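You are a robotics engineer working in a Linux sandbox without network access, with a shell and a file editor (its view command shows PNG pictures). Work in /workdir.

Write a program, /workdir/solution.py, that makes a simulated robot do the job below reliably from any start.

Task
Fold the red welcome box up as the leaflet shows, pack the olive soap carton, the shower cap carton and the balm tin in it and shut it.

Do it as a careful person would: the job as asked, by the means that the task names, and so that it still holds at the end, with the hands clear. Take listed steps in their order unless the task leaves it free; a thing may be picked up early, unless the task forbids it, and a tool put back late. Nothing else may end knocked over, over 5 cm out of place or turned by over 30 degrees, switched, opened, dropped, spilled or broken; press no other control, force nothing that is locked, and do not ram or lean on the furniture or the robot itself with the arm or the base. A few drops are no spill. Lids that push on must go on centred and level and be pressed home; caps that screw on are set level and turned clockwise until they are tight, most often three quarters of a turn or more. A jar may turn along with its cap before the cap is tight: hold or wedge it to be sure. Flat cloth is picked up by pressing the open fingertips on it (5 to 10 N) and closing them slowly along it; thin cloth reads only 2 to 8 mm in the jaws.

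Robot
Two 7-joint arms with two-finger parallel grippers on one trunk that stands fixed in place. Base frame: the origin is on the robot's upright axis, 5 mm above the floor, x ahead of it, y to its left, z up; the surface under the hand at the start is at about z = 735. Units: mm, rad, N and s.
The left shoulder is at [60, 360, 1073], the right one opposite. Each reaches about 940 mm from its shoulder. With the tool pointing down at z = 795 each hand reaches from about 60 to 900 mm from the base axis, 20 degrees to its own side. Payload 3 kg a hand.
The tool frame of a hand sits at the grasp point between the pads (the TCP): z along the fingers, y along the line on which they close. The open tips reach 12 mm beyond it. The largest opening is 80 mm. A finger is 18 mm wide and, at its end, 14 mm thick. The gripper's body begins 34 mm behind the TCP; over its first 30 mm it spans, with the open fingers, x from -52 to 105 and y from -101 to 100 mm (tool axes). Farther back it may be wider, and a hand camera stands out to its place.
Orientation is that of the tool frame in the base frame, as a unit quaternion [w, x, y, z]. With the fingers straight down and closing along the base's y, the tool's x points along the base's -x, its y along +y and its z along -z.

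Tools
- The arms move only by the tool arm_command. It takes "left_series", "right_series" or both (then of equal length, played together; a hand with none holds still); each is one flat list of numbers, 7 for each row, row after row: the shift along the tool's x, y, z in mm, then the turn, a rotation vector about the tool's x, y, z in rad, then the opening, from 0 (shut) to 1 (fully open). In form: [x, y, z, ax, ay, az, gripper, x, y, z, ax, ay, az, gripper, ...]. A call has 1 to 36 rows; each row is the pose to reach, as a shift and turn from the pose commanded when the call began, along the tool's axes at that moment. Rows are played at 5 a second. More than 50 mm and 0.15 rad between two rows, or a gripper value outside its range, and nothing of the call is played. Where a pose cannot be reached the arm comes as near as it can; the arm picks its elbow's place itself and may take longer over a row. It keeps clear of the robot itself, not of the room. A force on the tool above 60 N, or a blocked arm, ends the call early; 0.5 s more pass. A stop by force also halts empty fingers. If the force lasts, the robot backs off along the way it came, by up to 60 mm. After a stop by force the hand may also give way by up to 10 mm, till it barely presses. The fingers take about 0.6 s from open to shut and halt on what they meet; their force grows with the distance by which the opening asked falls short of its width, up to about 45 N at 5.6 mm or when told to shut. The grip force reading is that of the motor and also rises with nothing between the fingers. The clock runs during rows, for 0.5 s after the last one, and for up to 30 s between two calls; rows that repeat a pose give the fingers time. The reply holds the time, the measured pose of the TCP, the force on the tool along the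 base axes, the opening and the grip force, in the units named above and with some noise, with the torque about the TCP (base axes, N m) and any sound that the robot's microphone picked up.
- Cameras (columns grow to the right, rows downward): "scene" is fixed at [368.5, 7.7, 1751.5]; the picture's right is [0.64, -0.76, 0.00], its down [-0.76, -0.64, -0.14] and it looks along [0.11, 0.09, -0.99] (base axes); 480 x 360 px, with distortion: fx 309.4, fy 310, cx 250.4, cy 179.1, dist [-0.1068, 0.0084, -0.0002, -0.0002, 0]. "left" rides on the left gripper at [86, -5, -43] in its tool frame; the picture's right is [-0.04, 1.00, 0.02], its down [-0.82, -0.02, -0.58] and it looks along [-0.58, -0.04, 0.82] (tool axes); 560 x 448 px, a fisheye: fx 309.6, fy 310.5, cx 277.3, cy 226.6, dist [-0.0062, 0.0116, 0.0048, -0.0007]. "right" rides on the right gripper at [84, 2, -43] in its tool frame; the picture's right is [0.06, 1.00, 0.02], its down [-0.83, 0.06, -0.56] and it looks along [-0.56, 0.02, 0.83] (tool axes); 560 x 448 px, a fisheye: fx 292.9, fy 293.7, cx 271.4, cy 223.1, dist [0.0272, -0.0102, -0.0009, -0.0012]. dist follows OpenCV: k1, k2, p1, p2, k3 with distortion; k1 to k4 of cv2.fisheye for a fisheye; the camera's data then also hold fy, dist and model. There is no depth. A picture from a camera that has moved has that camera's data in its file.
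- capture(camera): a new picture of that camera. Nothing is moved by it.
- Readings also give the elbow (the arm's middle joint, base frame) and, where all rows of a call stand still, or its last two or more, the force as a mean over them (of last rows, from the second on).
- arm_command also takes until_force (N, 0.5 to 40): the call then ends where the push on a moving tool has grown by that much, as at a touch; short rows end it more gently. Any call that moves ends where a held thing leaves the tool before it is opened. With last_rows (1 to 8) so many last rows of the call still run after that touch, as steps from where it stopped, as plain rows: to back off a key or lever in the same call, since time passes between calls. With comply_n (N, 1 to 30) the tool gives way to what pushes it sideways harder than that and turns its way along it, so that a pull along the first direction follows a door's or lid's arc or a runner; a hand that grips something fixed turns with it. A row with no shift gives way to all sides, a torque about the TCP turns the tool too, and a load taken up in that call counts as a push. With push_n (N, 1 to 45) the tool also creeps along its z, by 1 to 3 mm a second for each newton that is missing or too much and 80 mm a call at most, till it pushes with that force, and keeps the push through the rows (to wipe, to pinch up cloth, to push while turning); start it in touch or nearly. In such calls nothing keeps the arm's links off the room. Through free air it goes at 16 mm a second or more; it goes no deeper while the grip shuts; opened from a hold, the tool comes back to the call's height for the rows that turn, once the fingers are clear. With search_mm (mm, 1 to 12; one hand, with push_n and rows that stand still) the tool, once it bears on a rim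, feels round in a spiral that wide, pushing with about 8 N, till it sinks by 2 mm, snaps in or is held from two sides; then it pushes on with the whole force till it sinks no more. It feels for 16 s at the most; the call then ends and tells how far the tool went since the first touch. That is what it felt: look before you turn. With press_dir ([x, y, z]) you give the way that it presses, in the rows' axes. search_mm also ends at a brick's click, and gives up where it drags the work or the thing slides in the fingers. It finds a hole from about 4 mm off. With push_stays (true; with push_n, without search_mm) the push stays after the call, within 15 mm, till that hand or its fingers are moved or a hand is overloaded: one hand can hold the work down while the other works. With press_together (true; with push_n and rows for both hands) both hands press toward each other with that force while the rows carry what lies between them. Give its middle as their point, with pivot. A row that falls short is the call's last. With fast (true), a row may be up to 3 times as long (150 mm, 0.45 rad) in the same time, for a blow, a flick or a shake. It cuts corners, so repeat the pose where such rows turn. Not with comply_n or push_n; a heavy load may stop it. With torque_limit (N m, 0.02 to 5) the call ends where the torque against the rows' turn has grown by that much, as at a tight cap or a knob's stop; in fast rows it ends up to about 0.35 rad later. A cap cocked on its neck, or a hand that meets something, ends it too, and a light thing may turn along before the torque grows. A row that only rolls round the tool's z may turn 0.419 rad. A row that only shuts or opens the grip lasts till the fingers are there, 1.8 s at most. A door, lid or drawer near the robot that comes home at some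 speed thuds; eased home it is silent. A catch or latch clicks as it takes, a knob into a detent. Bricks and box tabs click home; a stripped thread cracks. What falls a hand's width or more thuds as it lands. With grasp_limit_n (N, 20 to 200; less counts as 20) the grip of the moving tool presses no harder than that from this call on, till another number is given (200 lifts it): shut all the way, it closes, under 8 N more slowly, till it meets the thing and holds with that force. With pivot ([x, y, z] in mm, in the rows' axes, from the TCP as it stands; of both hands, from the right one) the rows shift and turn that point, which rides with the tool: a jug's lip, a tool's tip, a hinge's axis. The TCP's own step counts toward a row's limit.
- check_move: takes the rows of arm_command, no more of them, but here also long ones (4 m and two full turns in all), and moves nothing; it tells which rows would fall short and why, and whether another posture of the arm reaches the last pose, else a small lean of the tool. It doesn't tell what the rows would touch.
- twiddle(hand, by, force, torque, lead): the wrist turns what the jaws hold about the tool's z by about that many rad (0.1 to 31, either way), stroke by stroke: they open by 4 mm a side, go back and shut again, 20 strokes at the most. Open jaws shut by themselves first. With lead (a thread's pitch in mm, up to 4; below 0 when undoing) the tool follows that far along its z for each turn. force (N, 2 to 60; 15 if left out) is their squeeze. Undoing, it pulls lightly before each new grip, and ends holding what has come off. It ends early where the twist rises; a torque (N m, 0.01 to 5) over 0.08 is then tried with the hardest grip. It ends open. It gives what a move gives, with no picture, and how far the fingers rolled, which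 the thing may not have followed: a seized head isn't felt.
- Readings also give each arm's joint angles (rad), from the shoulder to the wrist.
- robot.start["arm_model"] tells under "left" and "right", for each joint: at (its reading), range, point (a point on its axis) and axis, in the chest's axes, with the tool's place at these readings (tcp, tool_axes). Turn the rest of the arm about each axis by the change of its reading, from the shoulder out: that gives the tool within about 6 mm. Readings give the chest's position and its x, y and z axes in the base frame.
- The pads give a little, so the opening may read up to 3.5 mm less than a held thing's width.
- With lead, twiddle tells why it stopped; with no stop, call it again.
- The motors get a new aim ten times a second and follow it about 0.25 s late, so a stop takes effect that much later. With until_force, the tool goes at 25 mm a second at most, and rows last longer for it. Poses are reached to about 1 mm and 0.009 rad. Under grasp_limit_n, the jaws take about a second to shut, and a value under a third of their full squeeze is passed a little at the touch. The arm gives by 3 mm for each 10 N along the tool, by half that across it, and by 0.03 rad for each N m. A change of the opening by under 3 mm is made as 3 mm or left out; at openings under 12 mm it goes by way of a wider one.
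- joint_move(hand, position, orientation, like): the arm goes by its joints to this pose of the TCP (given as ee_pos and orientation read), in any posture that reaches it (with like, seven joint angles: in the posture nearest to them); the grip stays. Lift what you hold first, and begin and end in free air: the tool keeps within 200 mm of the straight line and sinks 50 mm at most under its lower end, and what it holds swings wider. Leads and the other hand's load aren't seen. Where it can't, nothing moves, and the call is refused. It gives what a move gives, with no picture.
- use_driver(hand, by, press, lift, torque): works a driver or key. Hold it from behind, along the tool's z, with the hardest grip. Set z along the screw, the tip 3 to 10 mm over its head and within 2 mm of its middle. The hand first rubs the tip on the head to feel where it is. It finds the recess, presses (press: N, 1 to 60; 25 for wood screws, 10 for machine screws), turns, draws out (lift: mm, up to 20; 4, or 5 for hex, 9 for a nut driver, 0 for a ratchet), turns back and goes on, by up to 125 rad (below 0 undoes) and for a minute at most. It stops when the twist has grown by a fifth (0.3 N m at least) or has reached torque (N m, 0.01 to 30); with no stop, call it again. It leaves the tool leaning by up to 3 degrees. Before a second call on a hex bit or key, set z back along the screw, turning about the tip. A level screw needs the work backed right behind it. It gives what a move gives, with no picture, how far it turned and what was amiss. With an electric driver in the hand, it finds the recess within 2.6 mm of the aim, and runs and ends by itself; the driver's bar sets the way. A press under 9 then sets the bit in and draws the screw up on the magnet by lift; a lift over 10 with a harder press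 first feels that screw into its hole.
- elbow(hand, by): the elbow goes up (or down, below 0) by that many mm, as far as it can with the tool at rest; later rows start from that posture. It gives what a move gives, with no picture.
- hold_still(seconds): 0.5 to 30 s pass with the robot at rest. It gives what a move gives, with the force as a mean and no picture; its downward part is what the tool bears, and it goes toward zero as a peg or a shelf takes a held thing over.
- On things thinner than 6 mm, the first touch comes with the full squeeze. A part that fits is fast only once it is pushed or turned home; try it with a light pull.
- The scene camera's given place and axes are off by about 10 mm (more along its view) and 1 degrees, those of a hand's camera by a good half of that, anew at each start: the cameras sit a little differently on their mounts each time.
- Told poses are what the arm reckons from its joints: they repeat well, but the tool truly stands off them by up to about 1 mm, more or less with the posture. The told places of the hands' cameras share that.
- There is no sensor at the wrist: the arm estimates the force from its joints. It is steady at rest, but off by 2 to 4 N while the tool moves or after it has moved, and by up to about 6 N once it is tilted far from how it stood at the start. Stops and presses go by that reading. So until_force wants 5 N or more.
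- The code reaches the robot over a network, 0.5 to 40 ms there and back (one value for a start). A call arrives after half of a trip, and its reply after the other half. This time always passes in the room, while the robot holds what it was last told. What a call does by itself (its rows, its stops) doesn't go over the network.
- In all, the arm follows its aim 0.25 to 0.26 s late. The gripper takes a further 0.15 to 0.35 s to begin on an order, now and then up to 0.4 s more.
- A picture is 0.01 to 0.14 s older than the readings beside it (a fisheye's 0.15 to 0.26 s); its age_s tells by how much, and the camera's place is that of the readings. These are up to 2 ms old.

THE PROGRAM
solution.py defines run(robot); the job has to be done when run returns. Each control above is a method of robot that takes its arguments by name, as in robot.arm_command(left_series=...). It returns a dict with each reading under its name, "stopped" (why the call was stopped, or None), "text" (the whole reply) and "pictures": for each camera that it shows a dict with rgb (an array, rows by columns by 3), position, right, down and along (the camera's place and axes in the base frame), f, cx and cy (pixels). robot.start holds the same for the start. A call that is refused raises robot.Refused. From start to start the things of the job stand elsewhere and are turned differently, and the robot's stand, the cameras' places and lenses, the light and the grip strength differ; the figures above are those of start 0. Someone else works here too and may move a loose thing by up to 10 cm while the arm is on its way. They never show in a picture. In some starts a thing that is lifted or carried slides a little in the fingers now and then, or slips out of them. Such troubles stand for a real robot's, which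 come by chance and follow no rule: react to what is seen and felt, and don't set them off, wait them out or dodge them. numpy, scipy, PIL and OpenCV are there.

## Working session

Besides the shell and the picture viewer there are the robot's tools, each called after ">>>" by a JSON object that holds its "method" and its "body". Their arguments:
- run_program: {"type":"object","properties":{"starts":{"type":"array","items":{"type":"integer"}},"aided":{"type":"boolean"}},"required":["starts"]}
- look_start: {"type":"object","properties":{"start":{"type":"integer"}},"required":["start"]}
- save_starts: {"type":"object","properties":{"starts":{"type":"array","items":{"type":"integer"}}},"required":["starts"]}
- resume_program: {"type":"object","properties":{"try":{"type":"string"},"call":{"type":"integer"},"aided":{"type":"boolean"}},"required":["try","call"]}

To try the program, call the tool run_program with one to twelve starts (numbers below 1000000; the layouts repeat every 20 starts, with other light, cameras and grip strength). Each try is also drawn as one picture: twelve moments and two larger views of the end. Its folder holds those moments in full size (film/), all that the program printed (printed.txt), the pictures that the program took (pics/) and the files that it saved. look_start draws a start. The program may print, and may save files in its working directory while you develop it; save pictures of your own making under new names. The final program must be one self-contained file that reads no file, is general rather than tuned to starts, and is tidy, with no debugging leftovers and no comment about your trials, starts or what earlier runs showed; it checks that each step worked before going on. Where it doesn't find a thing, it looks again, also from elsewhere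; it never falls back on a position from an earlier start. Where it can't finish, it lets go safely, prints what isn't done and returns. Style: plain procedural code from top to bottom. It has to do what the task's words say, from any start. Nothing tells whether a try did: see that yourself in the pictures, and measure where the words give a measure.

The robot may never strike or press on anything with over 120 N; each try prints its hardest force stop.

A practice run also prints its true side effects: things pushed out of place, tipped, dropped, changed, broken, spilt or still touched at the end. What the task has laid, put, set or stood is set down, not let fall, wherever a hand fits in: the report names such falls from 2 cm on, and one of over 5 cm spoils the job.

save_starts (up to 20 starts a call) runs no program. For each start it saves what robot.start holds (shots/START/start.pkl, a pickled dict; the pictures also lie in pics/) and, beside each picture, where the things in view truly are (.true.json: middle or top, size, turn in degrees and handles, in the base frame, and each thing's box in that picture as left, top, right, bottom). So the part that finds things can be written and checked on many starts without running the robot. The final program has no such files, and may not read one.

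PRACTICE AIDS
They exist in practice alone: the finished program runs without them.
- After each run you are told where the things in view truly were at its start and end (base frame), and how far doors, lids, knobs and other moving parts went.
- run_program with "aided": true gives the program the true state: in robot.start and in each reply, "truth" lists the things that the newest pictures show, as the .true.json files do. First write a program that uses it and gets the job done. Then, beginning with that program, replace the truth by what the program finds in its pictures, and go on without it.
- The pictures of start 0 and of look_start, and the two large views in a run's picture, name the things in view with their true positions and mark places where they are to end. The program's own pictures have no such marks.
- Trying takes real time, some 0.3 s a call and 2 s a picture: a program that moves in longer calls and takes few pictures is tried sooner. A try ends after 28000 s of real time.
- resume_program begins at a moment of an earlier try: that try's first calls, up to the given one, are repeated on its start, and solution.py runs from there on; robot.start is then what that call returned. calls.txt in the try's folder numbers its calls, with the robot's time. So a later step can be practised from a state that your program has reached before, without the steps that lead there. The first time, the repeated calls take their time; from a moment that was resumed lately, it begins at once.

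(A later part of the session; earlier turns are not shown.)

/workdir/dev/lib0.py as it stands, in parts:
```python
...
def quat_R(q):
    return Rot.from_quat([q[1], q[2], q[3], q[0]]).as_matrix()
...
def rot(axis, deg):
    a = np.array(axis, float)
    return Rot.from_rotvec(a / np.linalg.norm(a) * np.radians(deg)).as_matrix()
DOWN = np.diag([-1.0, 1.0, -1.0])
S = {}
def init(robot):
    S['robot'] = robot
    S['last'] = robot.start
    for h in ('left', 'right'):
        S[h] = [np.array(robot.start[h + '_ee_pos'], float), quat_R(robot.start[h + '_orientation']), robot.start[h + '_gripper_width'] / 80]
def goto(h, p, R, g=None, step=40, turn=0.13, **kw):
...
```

View /workdir/tmp/a.png

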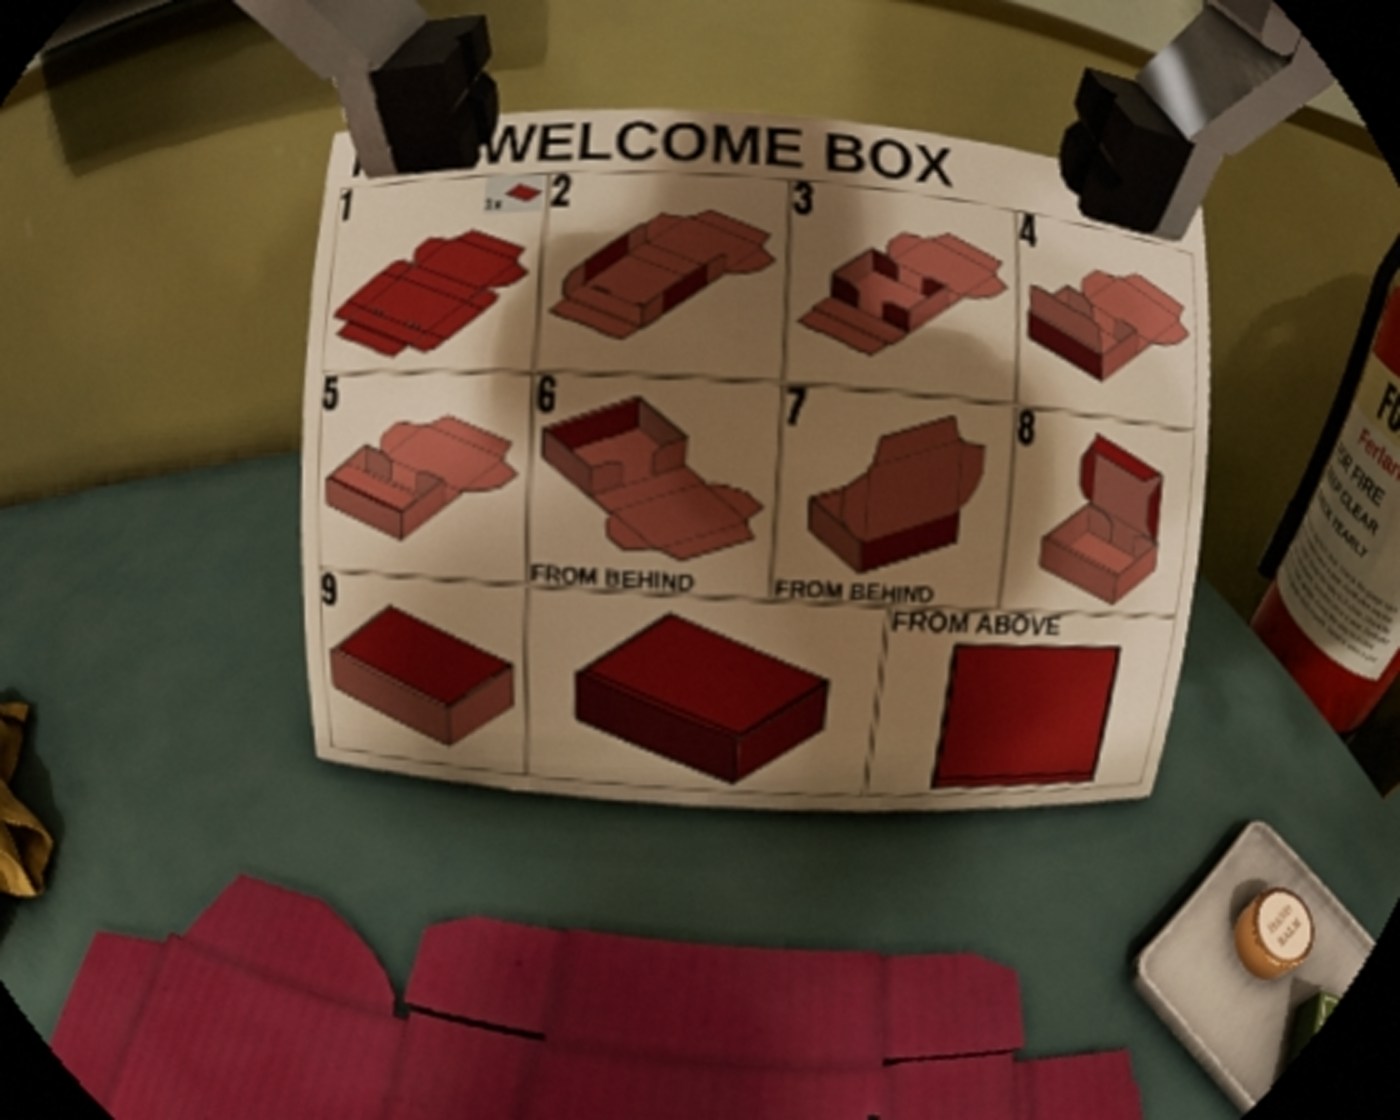

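View /workdir/tmp/b.png

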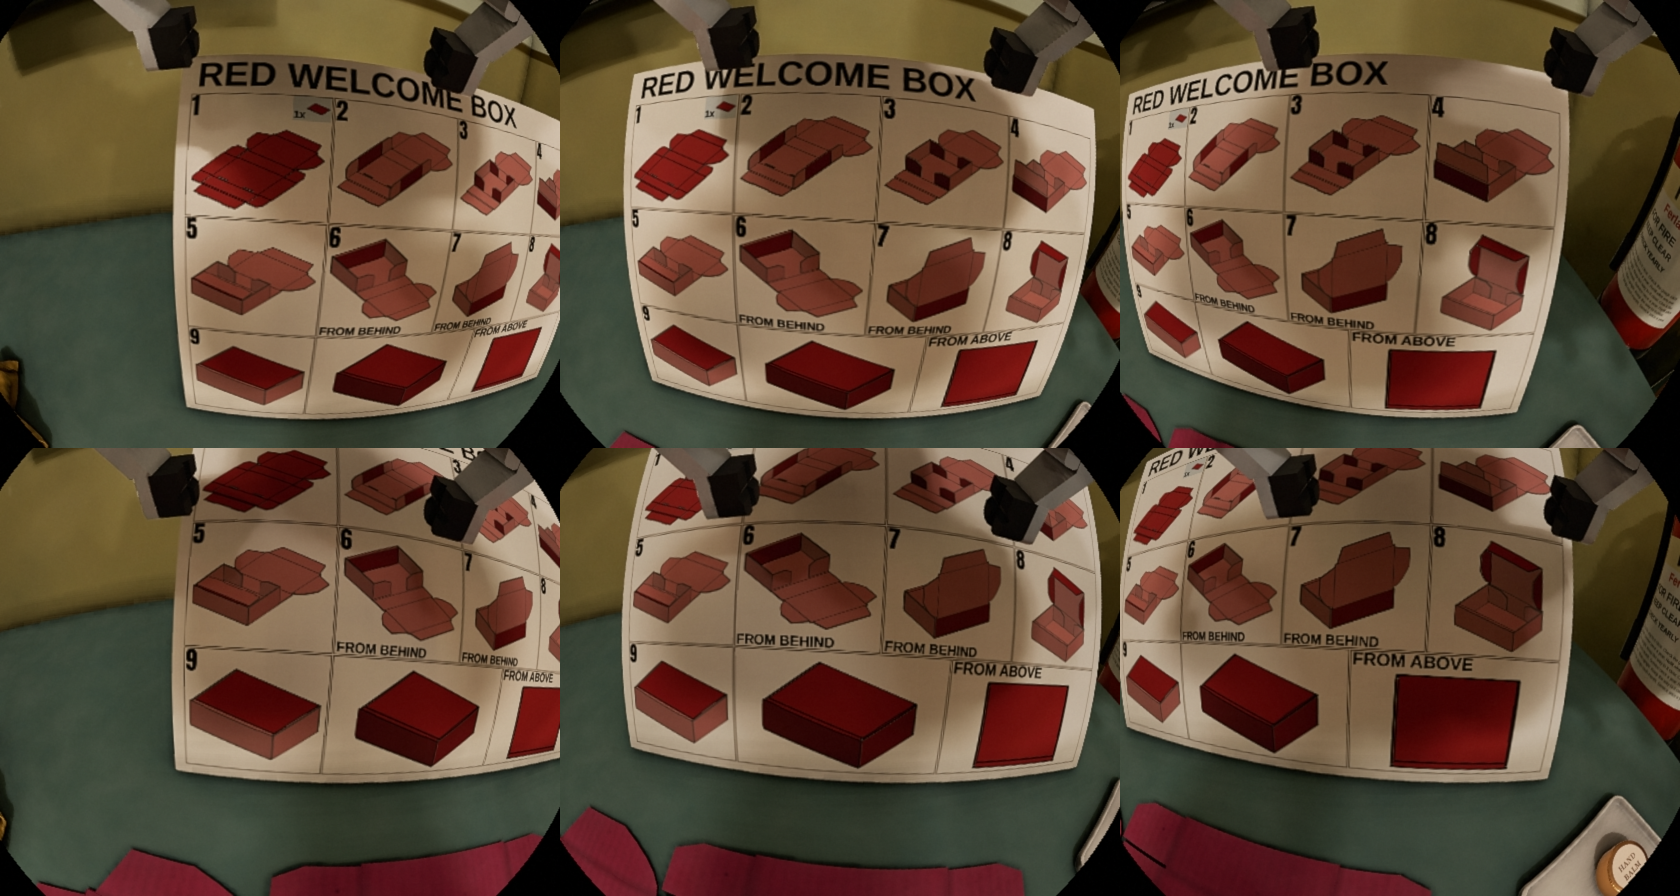

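View /workdir/tmp/c.png

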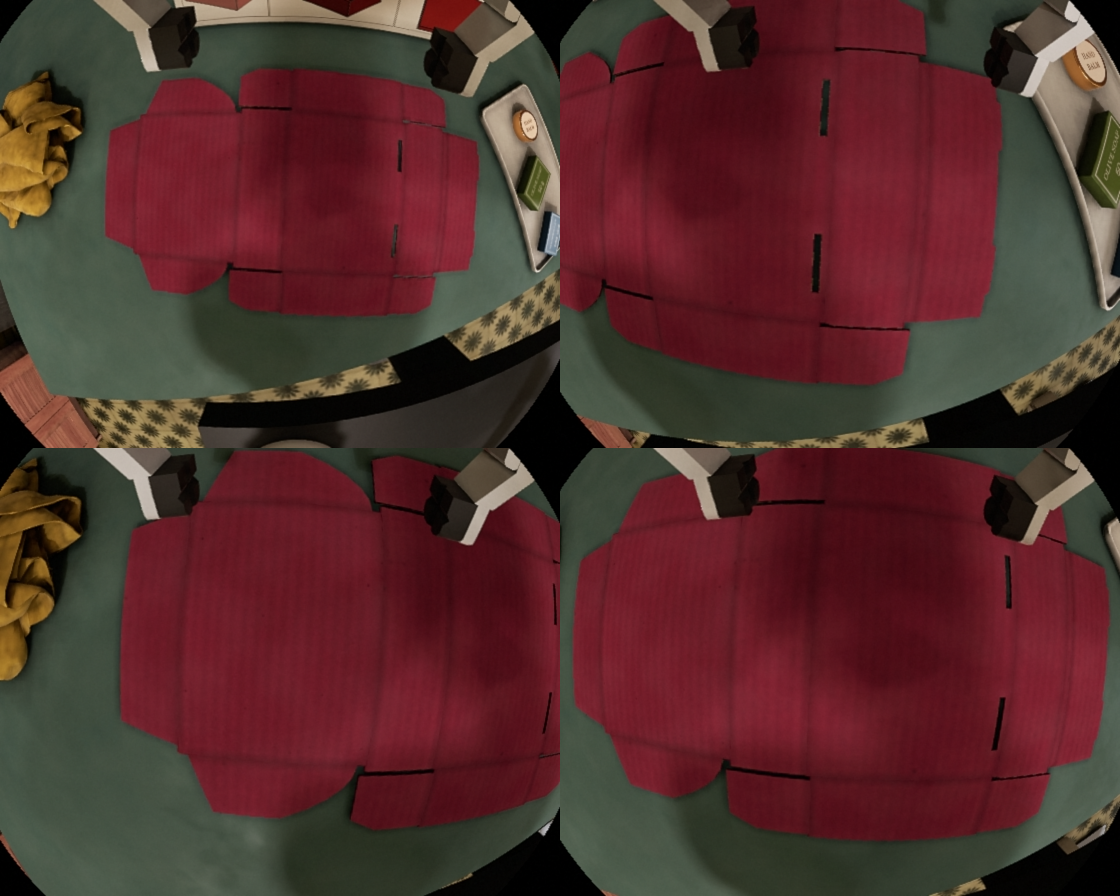

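```bash
cd /workdir; cat > dev/vis0.py <<'EOF'
import numpy as np, cv2, json
def load(path):
    c=json.load(open(path.replace('.png','.json')))
    c={k:(np.array(v,float) if isinstance(v,list) else v) for k,v in c.items()}
    c['rgb']=cv2.imread(path)[:,:,::-1].copy()
    return c
def project(c,P):
    d=np.asarray(P,float)-c['position']
    x=d@c['right'];y=d@c['down'];z=d@c['along']
    k=c['dist']
    if c['model']=='fisheye':
        r=np.hypot(x,y)+1e-9;th=np.arctan2(r,z);t2=th*th
        s=th*(1+t2*(k[0]+t2*(k[1]+t2*(k[2]+t2*k[3]))))/r
        a,b=x*s,y*s
    else:
        x=x/z;y=y/z;r2=x*x+y*y;s=1+r2*(k[0]+r2*(k[1]+r2*k[4]))
        a=x*s+2*k[2]*x*y+k[3]*(r2+2*x*x);b=y*s+k[2]*(r2+2*y*y)+2*k[3]*x*y
    return np.stack([c['f']*a+c['cx'],c['fy']*b+c['cy']],-1)
def rect(c,o,U,V,ur,vr,s):
    u=np.arange(ur[0],ur[1],1/s);v=np.arange(vr[0],vr[1],1/s)
    P=np.array(o)+u[:,None,None]*U+v[None,:,None]*V
    m=project(c,P).astype(np.float32)
    return cv2.remap(c['rgb'],m[...,0],m[...,1],cv2.INTER_CUBIC)
EOF
python3 - <<'EOF'
import sys; sys.path.insert(0,'dev')
from vis0 import *
import collections
acc=collections.defaultdict(list)
for i in range(20):
    T={}
    for c in ['scene','left','right']:
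        for t in json.load(open(f'shots/{i}/pics/000_{c}.true.json'))['things']: T[t['name']]=t
    b=T['red welcome box'];a=np.radians(b['yaw']);M=np.array([[np.cos(a),np.sin(a),0],[-np.sin(a),np.cos(a),0],[0,0,1]])
    acc['thick'].append([b['foot_top_z'][1]-b['foot_top_z'][0], b['centre'][2]-b['foot_top_z'][0]])
    for n,t in T.items():
        if 'pivot' in t:
            acc[n].append(np.r_[M@(np.array(t['pivot'])-b['centre']),M@(np.array(t['centre'])-b['centre']),M@(np.array(t.get('handles',[t['centre']])[0])-b['centre'])])
np.set_printoptions(precision=1,suppress=True,linewidth=200)
for n in sorted(acc): print(n[16:].ljust(16),len(acc[n]),np.mean(acc[n],0))
c=load('runs/003_start1/pics/018_left.png')
a=np.radians(-9.9);U=np.array([np.cos(a),np.sin(a),0]);V=np.array([-np.sin(a),np.cos(a),0])
s=3.5
im=rect(c,[469,268,739.5],U,V,(-160,160),(-200,310),s)[:,:,::-1].copy()
im=cv2.convertScaleAbs(im,alpha=1.7)
for v in range(-200,310,20):
    x=int((v+200)*s);cv2.putText(im,str(v),(x,12),0,0.4,(255,255,255))
    for u in range(-160,160,20): cv2.circle(im,(x,int((u+160)*s)),1,(255,255,255),-1)
for u in range(-160,160,20): cv2.putText(im,str(u),(0,int((u+160)*s)),0,0.4,(255,255,255))
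cv2.imwrite('tmp/a.png',im)
EOF
```

```text
back wall        19 [ 0.  66.5  0.  -0.  92.2  0.  -0.  92.2  0. ]
front wall       17 [ -0.1 -66.8   0.   -0.1 -92.3   0.   -0.1 -92.3   0. ]
inner wall       15 [   0.1 -124.4    0.     0.  -149.7    0.     0.  -166.7    0. ]
left back ear    10 [-112.7   63.     0.  -112.    91.5    0.  -101.9  113.6    0. ]
left front ear   13 [-112.9  -63.1    0.  -112.1  -92.6    0.  -101.9 -115.1    0. ]
left lid wing    5 [ -82.7  178.9    0.  -101.6  181.9    0.  -117.8  193.9    0. ]
left side        16 [ -86.5    0.1    0.  -112.1    0.2    0.  -112.1    0.2    0. ]
lid              8 [ -0.2 117.4   0.   -0.1 179.1   0.   -0.1 179.1   0. ]
lid flap         5 [ -0.8 240.6   0.   -0.8 261.6   0.   -1.2 275.6   0. ]
right back ear   16 [112.6  63.1   0.  112.   91.6   0.  107.7 113.6   0. ]
right front ear  16 [ 112.7  -63.3    0.   112.   -92.4    0.   107.8 -115.1    0. ]
right lid wing   9 [ 82.  179.2   0.  100.9 182.1   0.  117.  194.4   0. ]
right side       18 [ 86.4   0.1   0.  112.1  -0.    0.  112.1  -0.    0. ]
wall top         17 [  -0.1 -117.6    0.    -0.1 -121.1    0.    -0.1 -121.1    0. ]
                 20 [3.  1.4]
```

View /workdir/tmp/a.png

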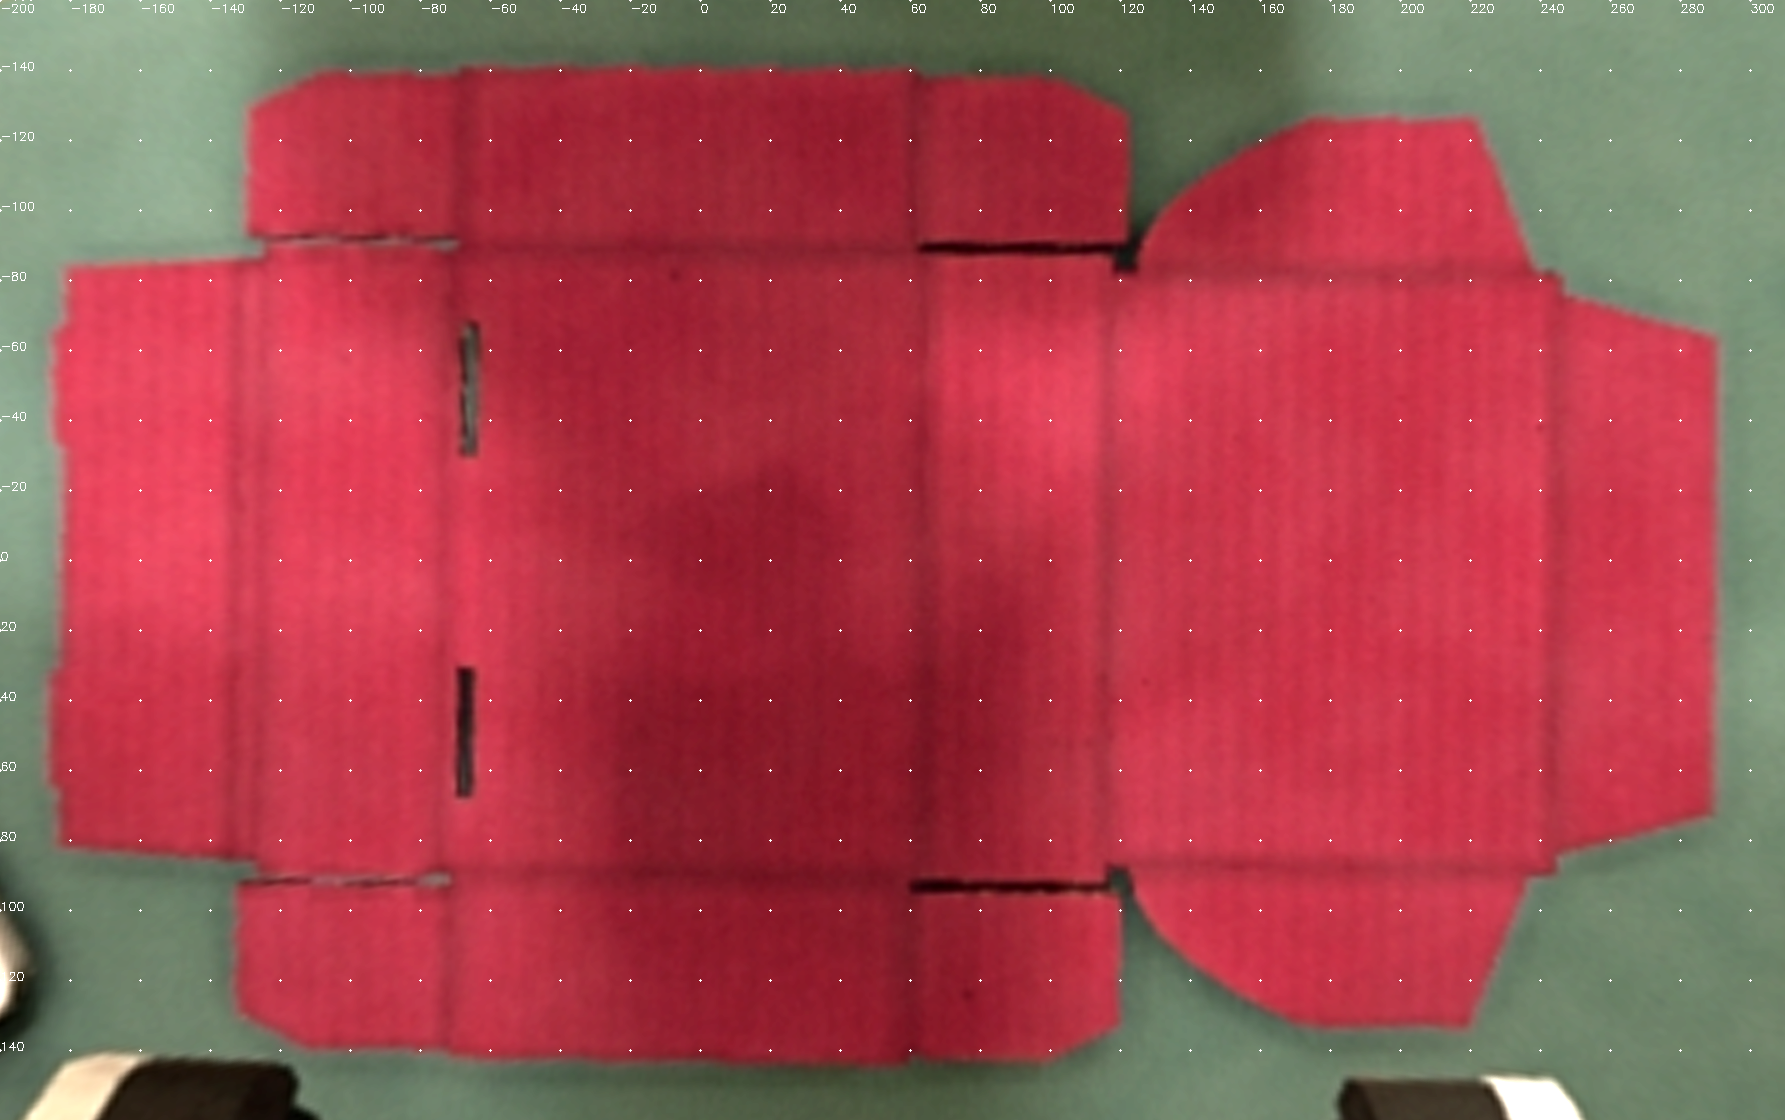

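```bash
cd /workdir; python3 - <<'EOF'
import sys; sys.path.insert(0,'dev')
from lib0 import *
np.set_printoptions(precision=2,suppress=True,linewidth=200)
for i in range(20):
    d=pickle.load(open(f'shots/{i}/start.pkl','rb'))
    o=[]
    for h in ['left','right']:
        R=quat_R(d[h+'_orientation']);c=d['pictures'][h]
        o+=[(R.T@(c['position']-d[h+'_ee_pos'])).round(),R.T@c['along']]
    print(i,*o,d['pictures']['scene']['position'],d['pictures']['scene']['along'])
EOF
```

```text
0 [ 87.  -5. -43.] [-0.58 -0.04  0.82] [ 85.   1. -43.] [-0.56  0.02  0.83] [ 368.5    7.7 1751.5] [ 0.11  0.09 -0.99]
1 [ 92.   2. -45.] [-0.51  0.06  0.86] [ 90.   4. -45.] [-0.62  0.05  0.78] [  78.9  873.3 1404.2] [ 0.4  -0.69 -0.61]
2 [ 89.  -3. -42.] [-0.53 -0.03  0.85] [ 93.   5. -45.] [-0.56  0.04  0.83] [ 210.2  106.6 2075.4] [ 0.26 -0.03 -0.97]
3 [ 88.  -2. -43.] [-0.5  -0.04  0.86] [ 84.  -2. -43.] [-0.53 -0.04  0.85] [-265.2 1312.2 1974.3] [ 0.36 -0.63 -0.69]
4 [ 92.  -0. -43.] [-0.62  0.05  0.78] [ 87.  -4. -42.] [-0.62 -0.04  0.78] [ -30.4  706.7 1422.9] [ 0.55 -0.55 -0.63]
5 [ 86.   2. -42.] [-0.54  0.05  0.84] [ 94.   1. -46.] [-0.6  -0.05  0.8 ] [-170.3  935.4 1501.1] [ 0.59 -0.62 -0.51]
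6 [ 89.  -7. -44.] [-0.56 -0.02  0.83] [ 93.  -6. -42.] [-0.51  0.02  0.86] [ 242.5 1010.3 1636.1] [ 0.25 -0.74 -0.63]
7 [ 87.  -1. -44.] [-0.51 -0.01  0.86] [ 91.   3. -43.] [-0.54 -0.01  0.84] [ -57.  -164.6 1461.2] [ 0.65  0.28 -0.71]
8 [ 87.  -0. -46.] [-0.6   0.01  0.8 ] [ 92.  -6. -48.] [-0.58 -0.06  0.82] [  95.5 1331.7 1712.2] [ 0.33 -0.79 -0.52]
9 [ 88.   4. -41.] [-0.5   0.02  0.86] [ 93.   4. -47.] [-0.63 -0.03  0.78] [ 132.3  -46.1 1703.7] [ 0.38  0.1  -0.92]
10 [ 86.  -6. -41.] [-0.52  0.05  0.85] [ 90.  -3. -47.] [-0.6  -0.01  0.8 ] [ 130.7  -65.1 1681. ] [ 0.3   0.09 -0.95]
11 [ 94.   2. -47.] [-0.55 -0.    0.83] [ 86.   5. -41.] [-0.56 -0.04  0.83] [ 225.6  -93.2 1725.7] [ 0.33  0.15 -0.93]
12 [ 93.   2. -46.] [-0.62 -0.03  0.78] [ 85.  -1. -44.] [-0.56 -0.02  0.83] [ -21.6  825.4 1727.1] [ 0.41 -0.54 -0.73]
13 [ 87.   3. -43.] [-0.58  0.02  0.81] [ 90.   5. -46.] [-0.51  0.03  0.86] [  26.6  765.6 1754.9] [ 0.42 -0.47 -0.77]
14 [ 87.   2. -44.] [-0.5   0.02  0.87] [ 85.   0. -45.] [-0.6  -0.01  0.8 ] [ 622.5  841.  1407.1] [-0.04 -0.76 -0.65]
15 [ 87.   2. -41.] [-0.63 -0.01  0.78] [ 93.  -5. -47.] [-0.61 -0.02  0.79] [-355.8 1281.9 2311. ] [ 0.48 -0.56 -0.67]
16 [ 87.  -2. -46.] [-0.59  0.    0.81] [ 87.  -2. -42.] [-0.51  0.    0.86] [ -51.8  753.2 2227.6] [ 0.36 -0.4  -0.84]
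17 [ 90.   3. -41.] [-0.52 -0.04  0.86] [ 86.   4. -42.] [-0.55  0.01  0.83] [ 236.1 -160.9 1700.3] [ 0.31  0.23 -0.92]
18 [ 87.   1. -42.] [-0.6   0.04  0.8 ] [ 94.  -6. -47.] [-0.55  0.03  0.84] [ 378.6  705.3 1518.9] [ 0.15 -0.64 -0.75]
19 [ 89.   2. -43.] [-0.62  0.01  0.78] [ 92.  -2. -43.] [-0.51  0.01  0.86] [  78.2 -545.2 1383.3] [ 0.51  0.62 -0.59]
```

View /workdir/runs/003_start1/film.png

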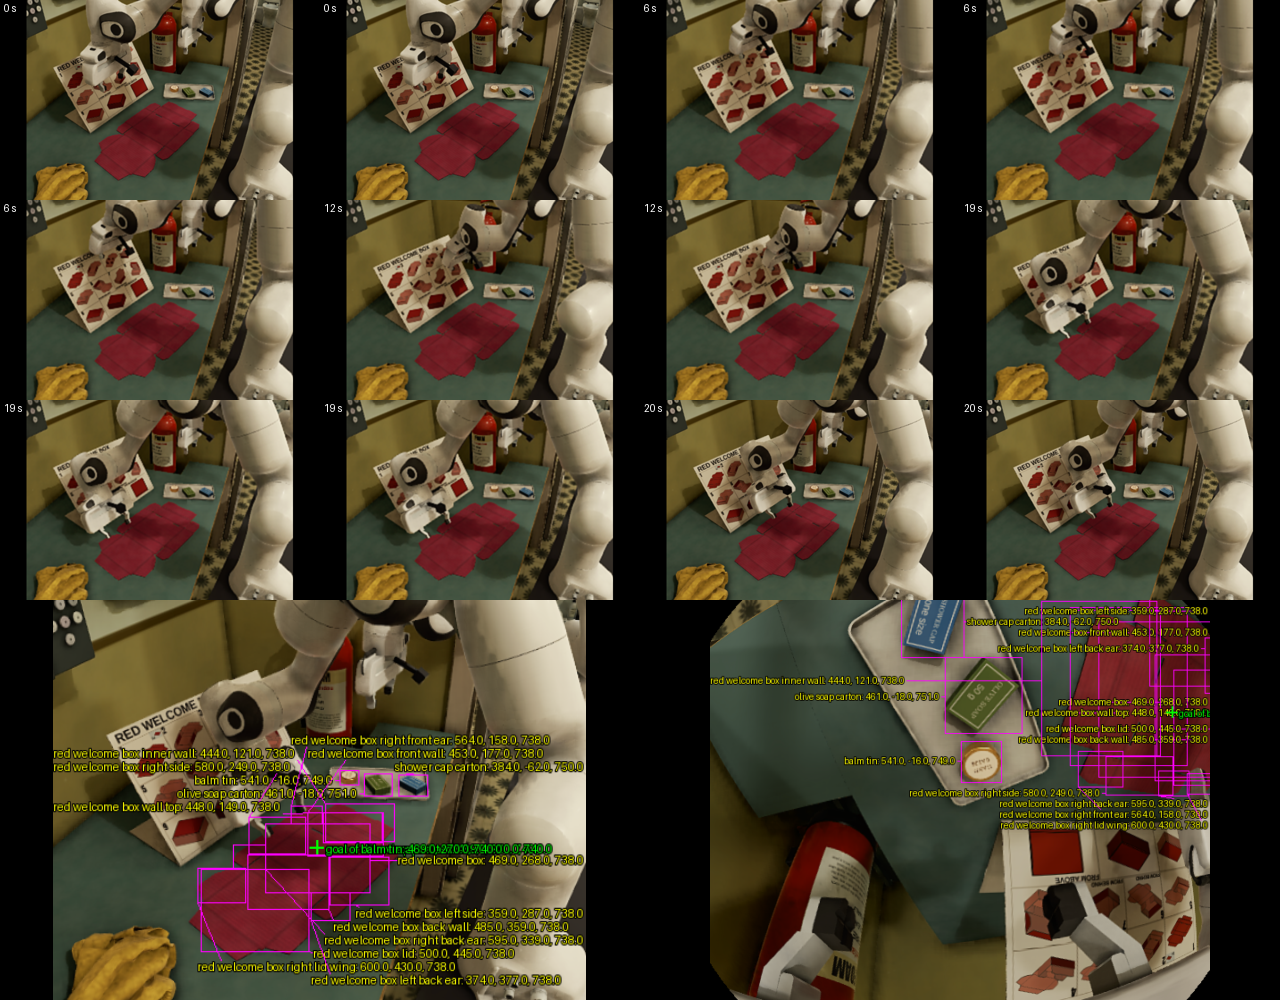

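```bash
cd /workdir; cat > dev/e2.py <<'EOF'
def frame(z, x):
    z = np.array(z, float); z /= np.linalg.norm(z)
    x = np.array(x, float); x -= z * (x @ z); x /= np.linalg.norm(x)
    return np.stack([x, np.cross(z, x), z], 1)
def run(robot):
    init(robot)
    R = frame([0,-.86,-.51],[0,.51,-.86])
    goto('right', [480,-60,950], DOWN, g=0.5)
    r = goto('left', np.array([480,170,1000]) - R @ [92,2,-45], R)
    print(r['text'])
    for yaw, g in [(0,0.5),(90,0.5),(90,0),(-60,0)]:
        r = goto('right', [480,-60,950], rot([0,0,1],yaw) @ DOWN, g=g)
        r = robot.hold_still(seconds=1)
        print(r['right_ee_pos'], r['right_orientation'], r['right_gripper_width'], r['stopped'])
        robot.capture(camera='left')
    for yaw, g in [(90,0.3),(0,0)]:
        r = goto('right', [480,20,970], rot([0,0,1],yaw) @ DOWN, g=g)
        print(r['text'][-400:])
        r = robot.hold_still(seconds=1)
        print(r['right_ee_pos'], r['right_orientation'], r['right_gripper_width'], r['stopped'])
        robot.capture(camera='left')
    goto('right', [480,-60,950], DOWN, g=0)
    goto('left', [480,260,950], DOWN, g=0)
    rows=[]
    for k in range(1,31): rows += [0,-5.0*k,0,0,0,0,0]
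    r = robot.check_move(left_series=rows)
    print({k:v for k,v in r.items() if k not in('truth',)})
    r = goto('left', [480,110,950], DOWN, g=0, step=10)
    print(r['text'])
    goto('left', [480,260,950], DOWN, g=0)
    goto('right', [480,-60,950], rot([0,0,1],90) @ DOWN, g=0)
    goto('left', [480,200,950], rot([0,0,1],-90) @ DOWN, g=0)
    r = goto('left', [480,0,950], rot([0,0,1],-90) @ DOWN, g=0, step=10)
    print(r['text'])
    robot.capture(camera='scene')
EOF
cat dev/lib0.py dev/e2.py > solution.py
```

```text
(no output)
```

>>> {"method": "run_program", "body": {"starts": [1], "aided": true}}

```text
start 1: the program ran to its end; ended at 54 s after 29 calls; force stops 3, the hardest at 75 N; side effects: none; picture: runs/004_start1/film.png
truly, at the start (base frame, mm): red welcome box middle [469.0, 268.0, 738.0], turned -10.0 degrees; olive soap carton middle [461.0, -18.0, 751.0], turned -38.0 degrees; red welcome box inside top [469.0, 270.0, 740.0], turned -10.0 degrees; shower cap carton middle [384.0, -62.0, 750.0], turned -19.0 degrees; balm tin middle [541.0, -16.0, 749.0], turned -73.0 degrees; toiletries tray middle [468.0, -37.0, 743.0], turned -66.0 degrees; red welcome box right back ear middle [595.0, 339.0, 738.0], turned to 0.0 degrees (shut 90.0, open 0.0); red welcome box right lid wing middle [600.0, 430.0, 738.0], turned to 0.0 degrees (shut 90.0, open 0.0); red welcome box back wall middle [485.0, 359.0, 738.0], turned to -0.0 degrees (shut 90.0, open 0.0); red welcome box lid middle [500.0, 445.0, 738.0], turned to -0.0 degrees (shut 90.0, open 0.0); red welcome box right side middle [580.0, 249.0, 738.0], turned to -0.0 degrees (shut 90.0, open 0.0); red welcome box inner wall middle [444.0, 121.0, 738.0],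 turned to -0.0 degrees (shut 90.0, open 0.0); red welcome box lid flap middle [514.0, 526.0, 738.0], turned to 0.0 degrees (shut 90.0, open 0.0); box leaflet middle [766.0, 214.0, 870.0], turned -98.0 degrees; red welcome box wall top middle [448.0, 149.0, 738.0], turned to -0.0 degrees (shut 90.0, open 0.0); red welcome box left lid wing middle [401.0, 465.0, 738.0], turned to 0.0 degrees (shut 90.0, open 0.0)
truly, at the end (base frame, mm): red welcome box middle [469.0, 268.0, 738.0], turned -10.0 degrees; olive soap carton middle [461.0, -18.0, 751.0], turned -38.0 degrees; red welcome box inside top [469.0, 270.0, 740.0], turned -10.0 degrees; shower cap carton middle [384.0, -62.0, 750.0], turned -19.0 degrees; balm tin middle [541.0, -16.0, 749.0], turned -73.0 degrees; toiletries tray middle [468.0, -37.0, 743.0], turned -66.0 degrees; red welcome box inner wall middle [444.0, 121.0, 738.0], turned to -0.0 degrees (shut 90.0, open 0.0); red welcome box wall top middle [448.0, 149.0, 738.0], turned to -0.0 degrees (shut 90.0, open 0.0); red welcome box right front ear middle [564.0, 158.0, 738.0], turned to -0.0 degrees (shut 90.0, open 0.0); red welcome box front wall middle [453.0, 177.0, 738.0], turned to -0.0 degrees (shut 90.0, open 0.0); red welcome box left front ear middle [343.0, 196.0, 738.0], turned to -0.0 degrees (shut 90.0, open 0.0); red welcome box right side middle [580.0, 249.0, 738.0], turned to -0.0 degrees (shut 90.0, open 0.0); fire extinguisher middle [745.0, -283.0, 906.0], turned -171.0 degrees; box leaflet middle [766.0, 214.0, 870.0], turned -98.0 degrees; red welcome box left side middle [359.0, 287.0, 738.0], turned to -0.0 degrees (shut 90.0, open 0.0); red welcome box right back ear middle [595.0, 339.0, 738.0], turned to 0.0 degrees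 (shut 90.0, open 0.0)
truly, parts that move: red welcome box right back ear turns from 90 (shut) to 0 (open) degrees: 0 at the start, 0 to 0 on the way, 0 at the end; red welcome box right lid wing turns from 90 (shut) to 0 (open) degrees: 0 at the start, 0 to 0 on the way, 0 at the end; red welcome box back wall turns from 90 (shut) to 0 (open) degrees: -0 at the start, -0 to -0 on the way, -0 at the end; red welcome box lid turns from 90 (shut) to 0 (open) degrees: -0 at the start, -0 to -0 on the way, -0 at the end; red welcome box right side turns from 90 (shut) to 0 (open) degrees: -0 at the start, -0 to -0 on the way, -0 at the end; red welcome box inner wall turns from 90 (shut) to 0 (open) degrees: -0 at the start, -0 to -0 on the way, -0 at the end; red welcome box lid flap turns from 90 (shut) to 0 (open) degrees: 0 at the start, 0 to 0 on the way, 0 at the end; red welcome box wall top turns from 90 (shut) to 0 (open) degrees: -0 at the start, -0 to -0 on the way, -0 at the end
.0] [-0.051, -0.583, 0.811, 0.009] 24.1 None
t_wrist_torque: [2.06, -1.89, 1.6]
right_gripper_width: 0.0
right_gripper_force: 47.1
right_joint angles: [0.562, 0.171, 0.161, 2.161, -0.04, 0.775, 0.766]
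right_elbow: [166.1, -277.2, 1369.9]
right joints allow a turn about the tool's z of: [1.222, -4.538]
chest position: [0.0, 0.1, 1073.1]
chest axes: [[1.0, 0.0, 0.0], [0.0, 1.0, -0.0001], [0.0, 0.0001, 1.0]]
stops so far: 1, the hardest at 75 N
[485.2, 12.8, 962.5] [0.014, 0.008, 1.0, 0.012] 0.0 None
{'stopped': None, 'text': 'every row is in reach', 'every row is in reach': '', 'pictures': {}}
t: 41.4
left_ee_pos: [460.3, 131.3, 947.3]
left_orientation: [-0.019, 0.004, 0.998, -0.053]
left_contact_force: [-1.3, -1.9, 0.1]
left_wrist_torque: [0.22, -0.01, -0.17]
left_gripper_width: 0.0
left_gripper_force: 43.3
left_joint angles: [1.848, -0.342, -1.384, 2.506, -0.342, 0.716, 0.724]
left_elbow: [163.0, 426.0, 1375.9]
right_ee_pos: [485.4, -62.3, 952.5]
right_orientation: [0.012, 0.011, 1.0, 0.023]
right_contact_force: [-0.4, -0.7, 1.0]
right_wrist_torque: [0.11, 0.02, 0.09]
right_gripper_width: 9.9
right_gripper_force: 0.1
right_joint angles: [0.483, 0.063, 0.124, 2.339, 0.026, 0.695, 0.609]
right_elbow: [145.1, -304.0, 1383.0]
left joints allow a turn about the tool's z of: [4.887, -1.571]
chest position: [0.2, -1.0, 1073.0]
chest axes: [[1.0, -0.0001, 0.0001], [0.0001, 1.0, 0.0008], [-0.0001, -0.0008, 1.0]]
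stops so far: 3, the hardest at 75 N
stopped in row 14 (right hand): the force on the tool passed its limit at 69 N (the readings are from after the stop) (hand on the other arm); the commanded pose is now the measured one
t: 53.6
left_ee_pos: [482.5, 10.5, 947.2]
left_orientation: [0.004, 0.708, 0.706, -0.007]
left_contact_force: [-0.7, 24.9, -0.9]
left_wrist_torque: [-1.1, -0.04, -0.33]
left_gripper_width: 0.0
left_gripper_force: 43.3
left_joint angles: [2.548, -0.658, -1.778, 2.157, -0.78, 0.984, -0.36]
left_elbow: [276.0, 409.0, 1313.0]
right_ee_pos: [486.0, -87.8, 945.2]
right_orientation: [0.03, -0.703, 0.71, 0.037]
right_contact_force: [1.1, -24.5, -0.3]
right_wrist_torque: [1.24, 0.0, 0.29]
right_gripper_width: 0.0
right_gripper_force: 0.0
right_joint angles: [0.386, 0.044, 0.166, 2.386, 0.126, 0.675, -1.105]
right_elbow: [143.0, -312.1, 1385.1]
left joints allow a turn about the tool's z of: [1.222, -0.175]
chest position: [0.1, 0.2, 1073.0]
chest axes: [[1.0, 0.0, 0.0], [0.0, 1.0, -0.0001], [0.0, 0.0001, 1.0]]
stops so far: 3, the hardest at 75 N
```

```bash
cd /workdir; grep -E "^\[|stopped" runs/004_start1/printed.txt | cut -c1-200; python3 -c "
import cv2,glob,numpy as np
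f=sorted(glob.glob('runs/004_start1/pics/*left.png'))
print(f)
ims=[cv2.convertScaleAbs(cv2.rotate(cv2.imread(x),cv2.ROTATE_180),alpha=1.3) for x in f]
cv2.imwrite('tmp/b.png',np.vstack([np.hstack(ims[1:4]),np.hstack(ims[4:7])]))
"
```

```text
[480.1, -60.2, 950.2] [0.001, 0.0, 1.0, 0.0] 40.0 None
[480.1, -60.2, 950.0] [-0.001, -0.706, 0.708, 0.0] 40.0 None
[480.1, -60.2, 950.0] [-0.001, -0.706, 0.708, 0.0] 0.0 None
[480.2, -60.3, 950.1] [0.002, 0.499, 0.866, 0.0] 0.0 None
stopped in row 21 (right hand): the force on the tool passed its limit at 75 N (the readings are from after the stop) (hand on the other arm); the commanded pose is now the measured one
[497.2, 12.5, 965.0] [-0.051, -0.583, 0.811, 0.009] 24.1 None
[485.2, 12.8, 962.5] [0.014, 0.008, 1.0, 0.012] 0.0 None
{'stopped': None, 'text': 'every row is in reach', 'every row is in reach': '', 'pictures': {}}
stopped in row 14 (right hand): the force on the tool passed its limit at 69 N (the readings are from after the stop) (hand on the other arm); the commanded pose is now the measured one
['runs/004_start1/pics/000_left.png', 'runs/004_start1/pics/006_left.png', 'runs/004_start1/pics/010_left.png', 'runs/004_start1/pics/013_left.png', 'runs/004_start1/pics/017_left.png', 'runs/004_start1/pics/021_left.png', 'runs/004_start1/pics/025_left.png']
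```

View /workdir/tmp/b.png

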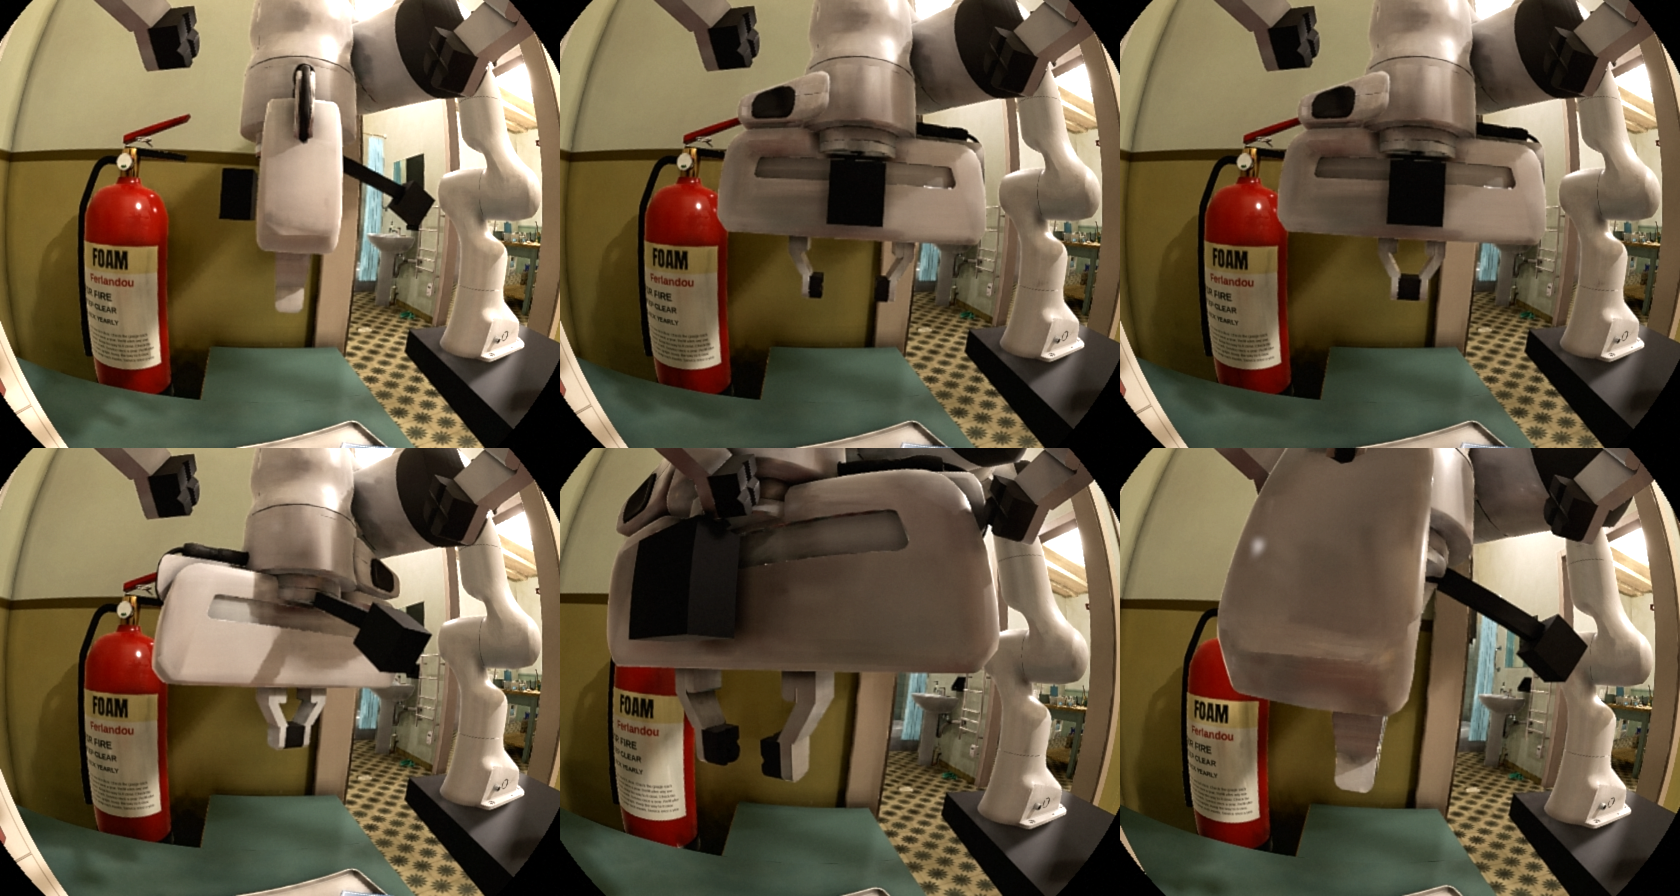

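```bash
cd /workdir; cat >> dev/lib0.py <<'EOF'
def frame(z, x):
    z = np.array(z, float); z /= np.linalg.norm(z)
    x = np.array(x, float); x -= z * (x @ z); x /= np.linalg.norm(x)
    return np.stack([x, np.cross(z, x), z], 1)
def play(paths, **kw):
    """paths: hand -> list of (p, R, g) in the base frame"""
    n = max(len(p) for p in paths.values())
    paths = {h: p + [p[-1]] * (n - len(p)) for h, p in paths.items()}
    for i in range(0, n, 36):
        args = {}
        for h, path in paths.items():
            pa, Ra, _ = S[h]
            rows = []
            for q, Q, g in path[i:i + 36]:
                rows += list(Ra.T @ (q - pa)) + list(Rot.from_matrix(Ra.T @ Q).as_rotvec()) + [min(1, max(0, g))]
            args[h + '_series'] = [float(x) for x in rows]
            S[h] = [np.array(q), Q, g]
        r = S['robot'].arm_command(**args, **kw)
        S['last'] = r
        if r['stopped']:
            print('STOP', r['stopped'])
            for h in paths:
                S[h] = [np.array(r[h + '_ee_pos']), quat_R(r[h + '_orientation']), S[h][2]]
            break
    return r
SHORT = {'left side':'LS','right side':'RS','left front ear':'LFE','right front ear':'RFE','left back ear':'LBE','right back ear':'RBE','front wall':'FW','wall top':'WT','inner wall':'IW','back wall':'BW','lid':'LID','left lid wing':'LW','right lid wing':'RW','lid flap':'FL'}
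TRUTH = {}
def state(tag, cams=('scene',), hands=('left','right')):
    r = S['last']
    for c in cams:
        r = S['robot'].capture(camera=c)
    T = {t['name']: t for t in r.get('truth', [])}
    TRUTH.update(T)
    s = ' '.join(f"{v}={T['red welcome box '+k]['now']:.0f}" for k, v in SHORT.items() if 'red welcome box '+k in T and abs(T['red welcome box '+k]['now'])>0.5)
    b = T.get('red welcome box')
    l = S['last']
    hs = ' '.join(f"{h[0]}:{np.round(toB(l[h+'_ee_pos']),1).tolist()} F{np.round(S['B'].T@l[h+'_contact_force']).astype(int).tolist()} w{l[h+'_gripper_width']}" for h in hands).replace(', ',',')
    print(f"{tag} t={l['t']} | {s} | box {b and (b['centre'], b['yaw'], b['tilt'])} | {hs}")
def setbox(c, yaw):
    S['o'] = np.array(c, float); S['B'] = rot([0,0,1], yaw)
def W(p): return S['o'] + S['B'] @ np.array(p, float)
def toB(p): return S['B'].T @ (np.array(p, float) - S['o'])
def ori(yaw, tilt=0, toward=0):
    """box frame: tool x points at azimuth yaw; the wrist leans by tilt toward azimuth toward"""
    a = np.radians(toward)
    return S['B'] @ rot([-np.sin(a), np.cos(a), 0], tilt) @ rot([0,0,1], yaw-180) @ DOWN
def at(p, R, g, pt=(0,0,12)):
    return (W(p) - R @ np.array(pt, float), R, g)
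def go(h, p, R, g=None, pt=(0,0,12), **kw):
    r = goto(h, W(p) - R @ np.array(pt, float), R, g, **kw)
    if r['stopped']: print('STOP', r['stopped'])
    return r
EOF
cat > dev/e3.py <<'EOF'
def run(robot):
    init(robot)
    setbox([469,268,737], -10)
    RL = ori(90, 15, 90)
    go('left', [0,170,100], RL, 1)
    go('left', [0,170,12], RL, 1)
    r = go('left', [0,170,-10], RL, 1, until_force=15, step=2)
    print(r['text'][-300:])
    state('hold')
    r = robot.arm_command(left_series=[0,0,0,0,0,0,1]*2); S['last']=r
    state('hold0', cams=())
    r = robot.arm_command(left_series=[0,0,3,0,0,0,1]*2); S['last']=r
    state('hold3', cams=())
    RR = ori(180)
    go('right', [-160,0,100], RR, 0.3)
    go('right', [-160,0,10], RR)
    go('right', [-160,0,-10], RR, until_force=5, step=1)
    state('table', cams=())
    z = toB(S['last']['right_ee_pos'])[2]-12
    go('right', [-160,0,5], RR); state('up', cams=())
    go('right', [-152,0,0.7], RR); state('low', cams=())
    go('right', [-147.5,0,0.7], RR); state('low', cams=())
    go('right', [-146.5,0,0.7], RR); state('low', cams=())
    go('right', [-145.5,0,0.7], RR); state('low', cams=())
    def P(a, rad=50):
        a = np.radians(a)
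        return at([-86.5-rad*np.cos(a)-9, 0, 0.7+rad*np.sin(a)], RR, 0.3)
    for a0 in range(0,40,10):
        play({'right':[P(a) for a in np.linspace(a0,a0+10,4)[1:]]}); state(f'arc{a0+10}', cams=())
    state('40')
    for ang in [60,75,90,100,110,120,130]:
        a = np.radians(ang)
        if ang<=90: p=[-86.5-51*np.cos(a)-10.5,0,30]
        else: p=[-86.5-28.5/np.tan(a)-9-1.5/np.sin(a),0,30]
        go('right', p, RR, step=5); state(f'push{ang}')
        go('right', [-150,0,30], RR, step=10); state(f'rel{ang}', hands=())
        S['last']=robot.hold_still(seconds=3); state('wait', cams=(), hands=())
    S['last']=robot.hold_still(seconds=20); state('wait', hands=())
EOF
cat dev/lib0.py dev/e3.py > solution.py
```

```text
(no output)
```

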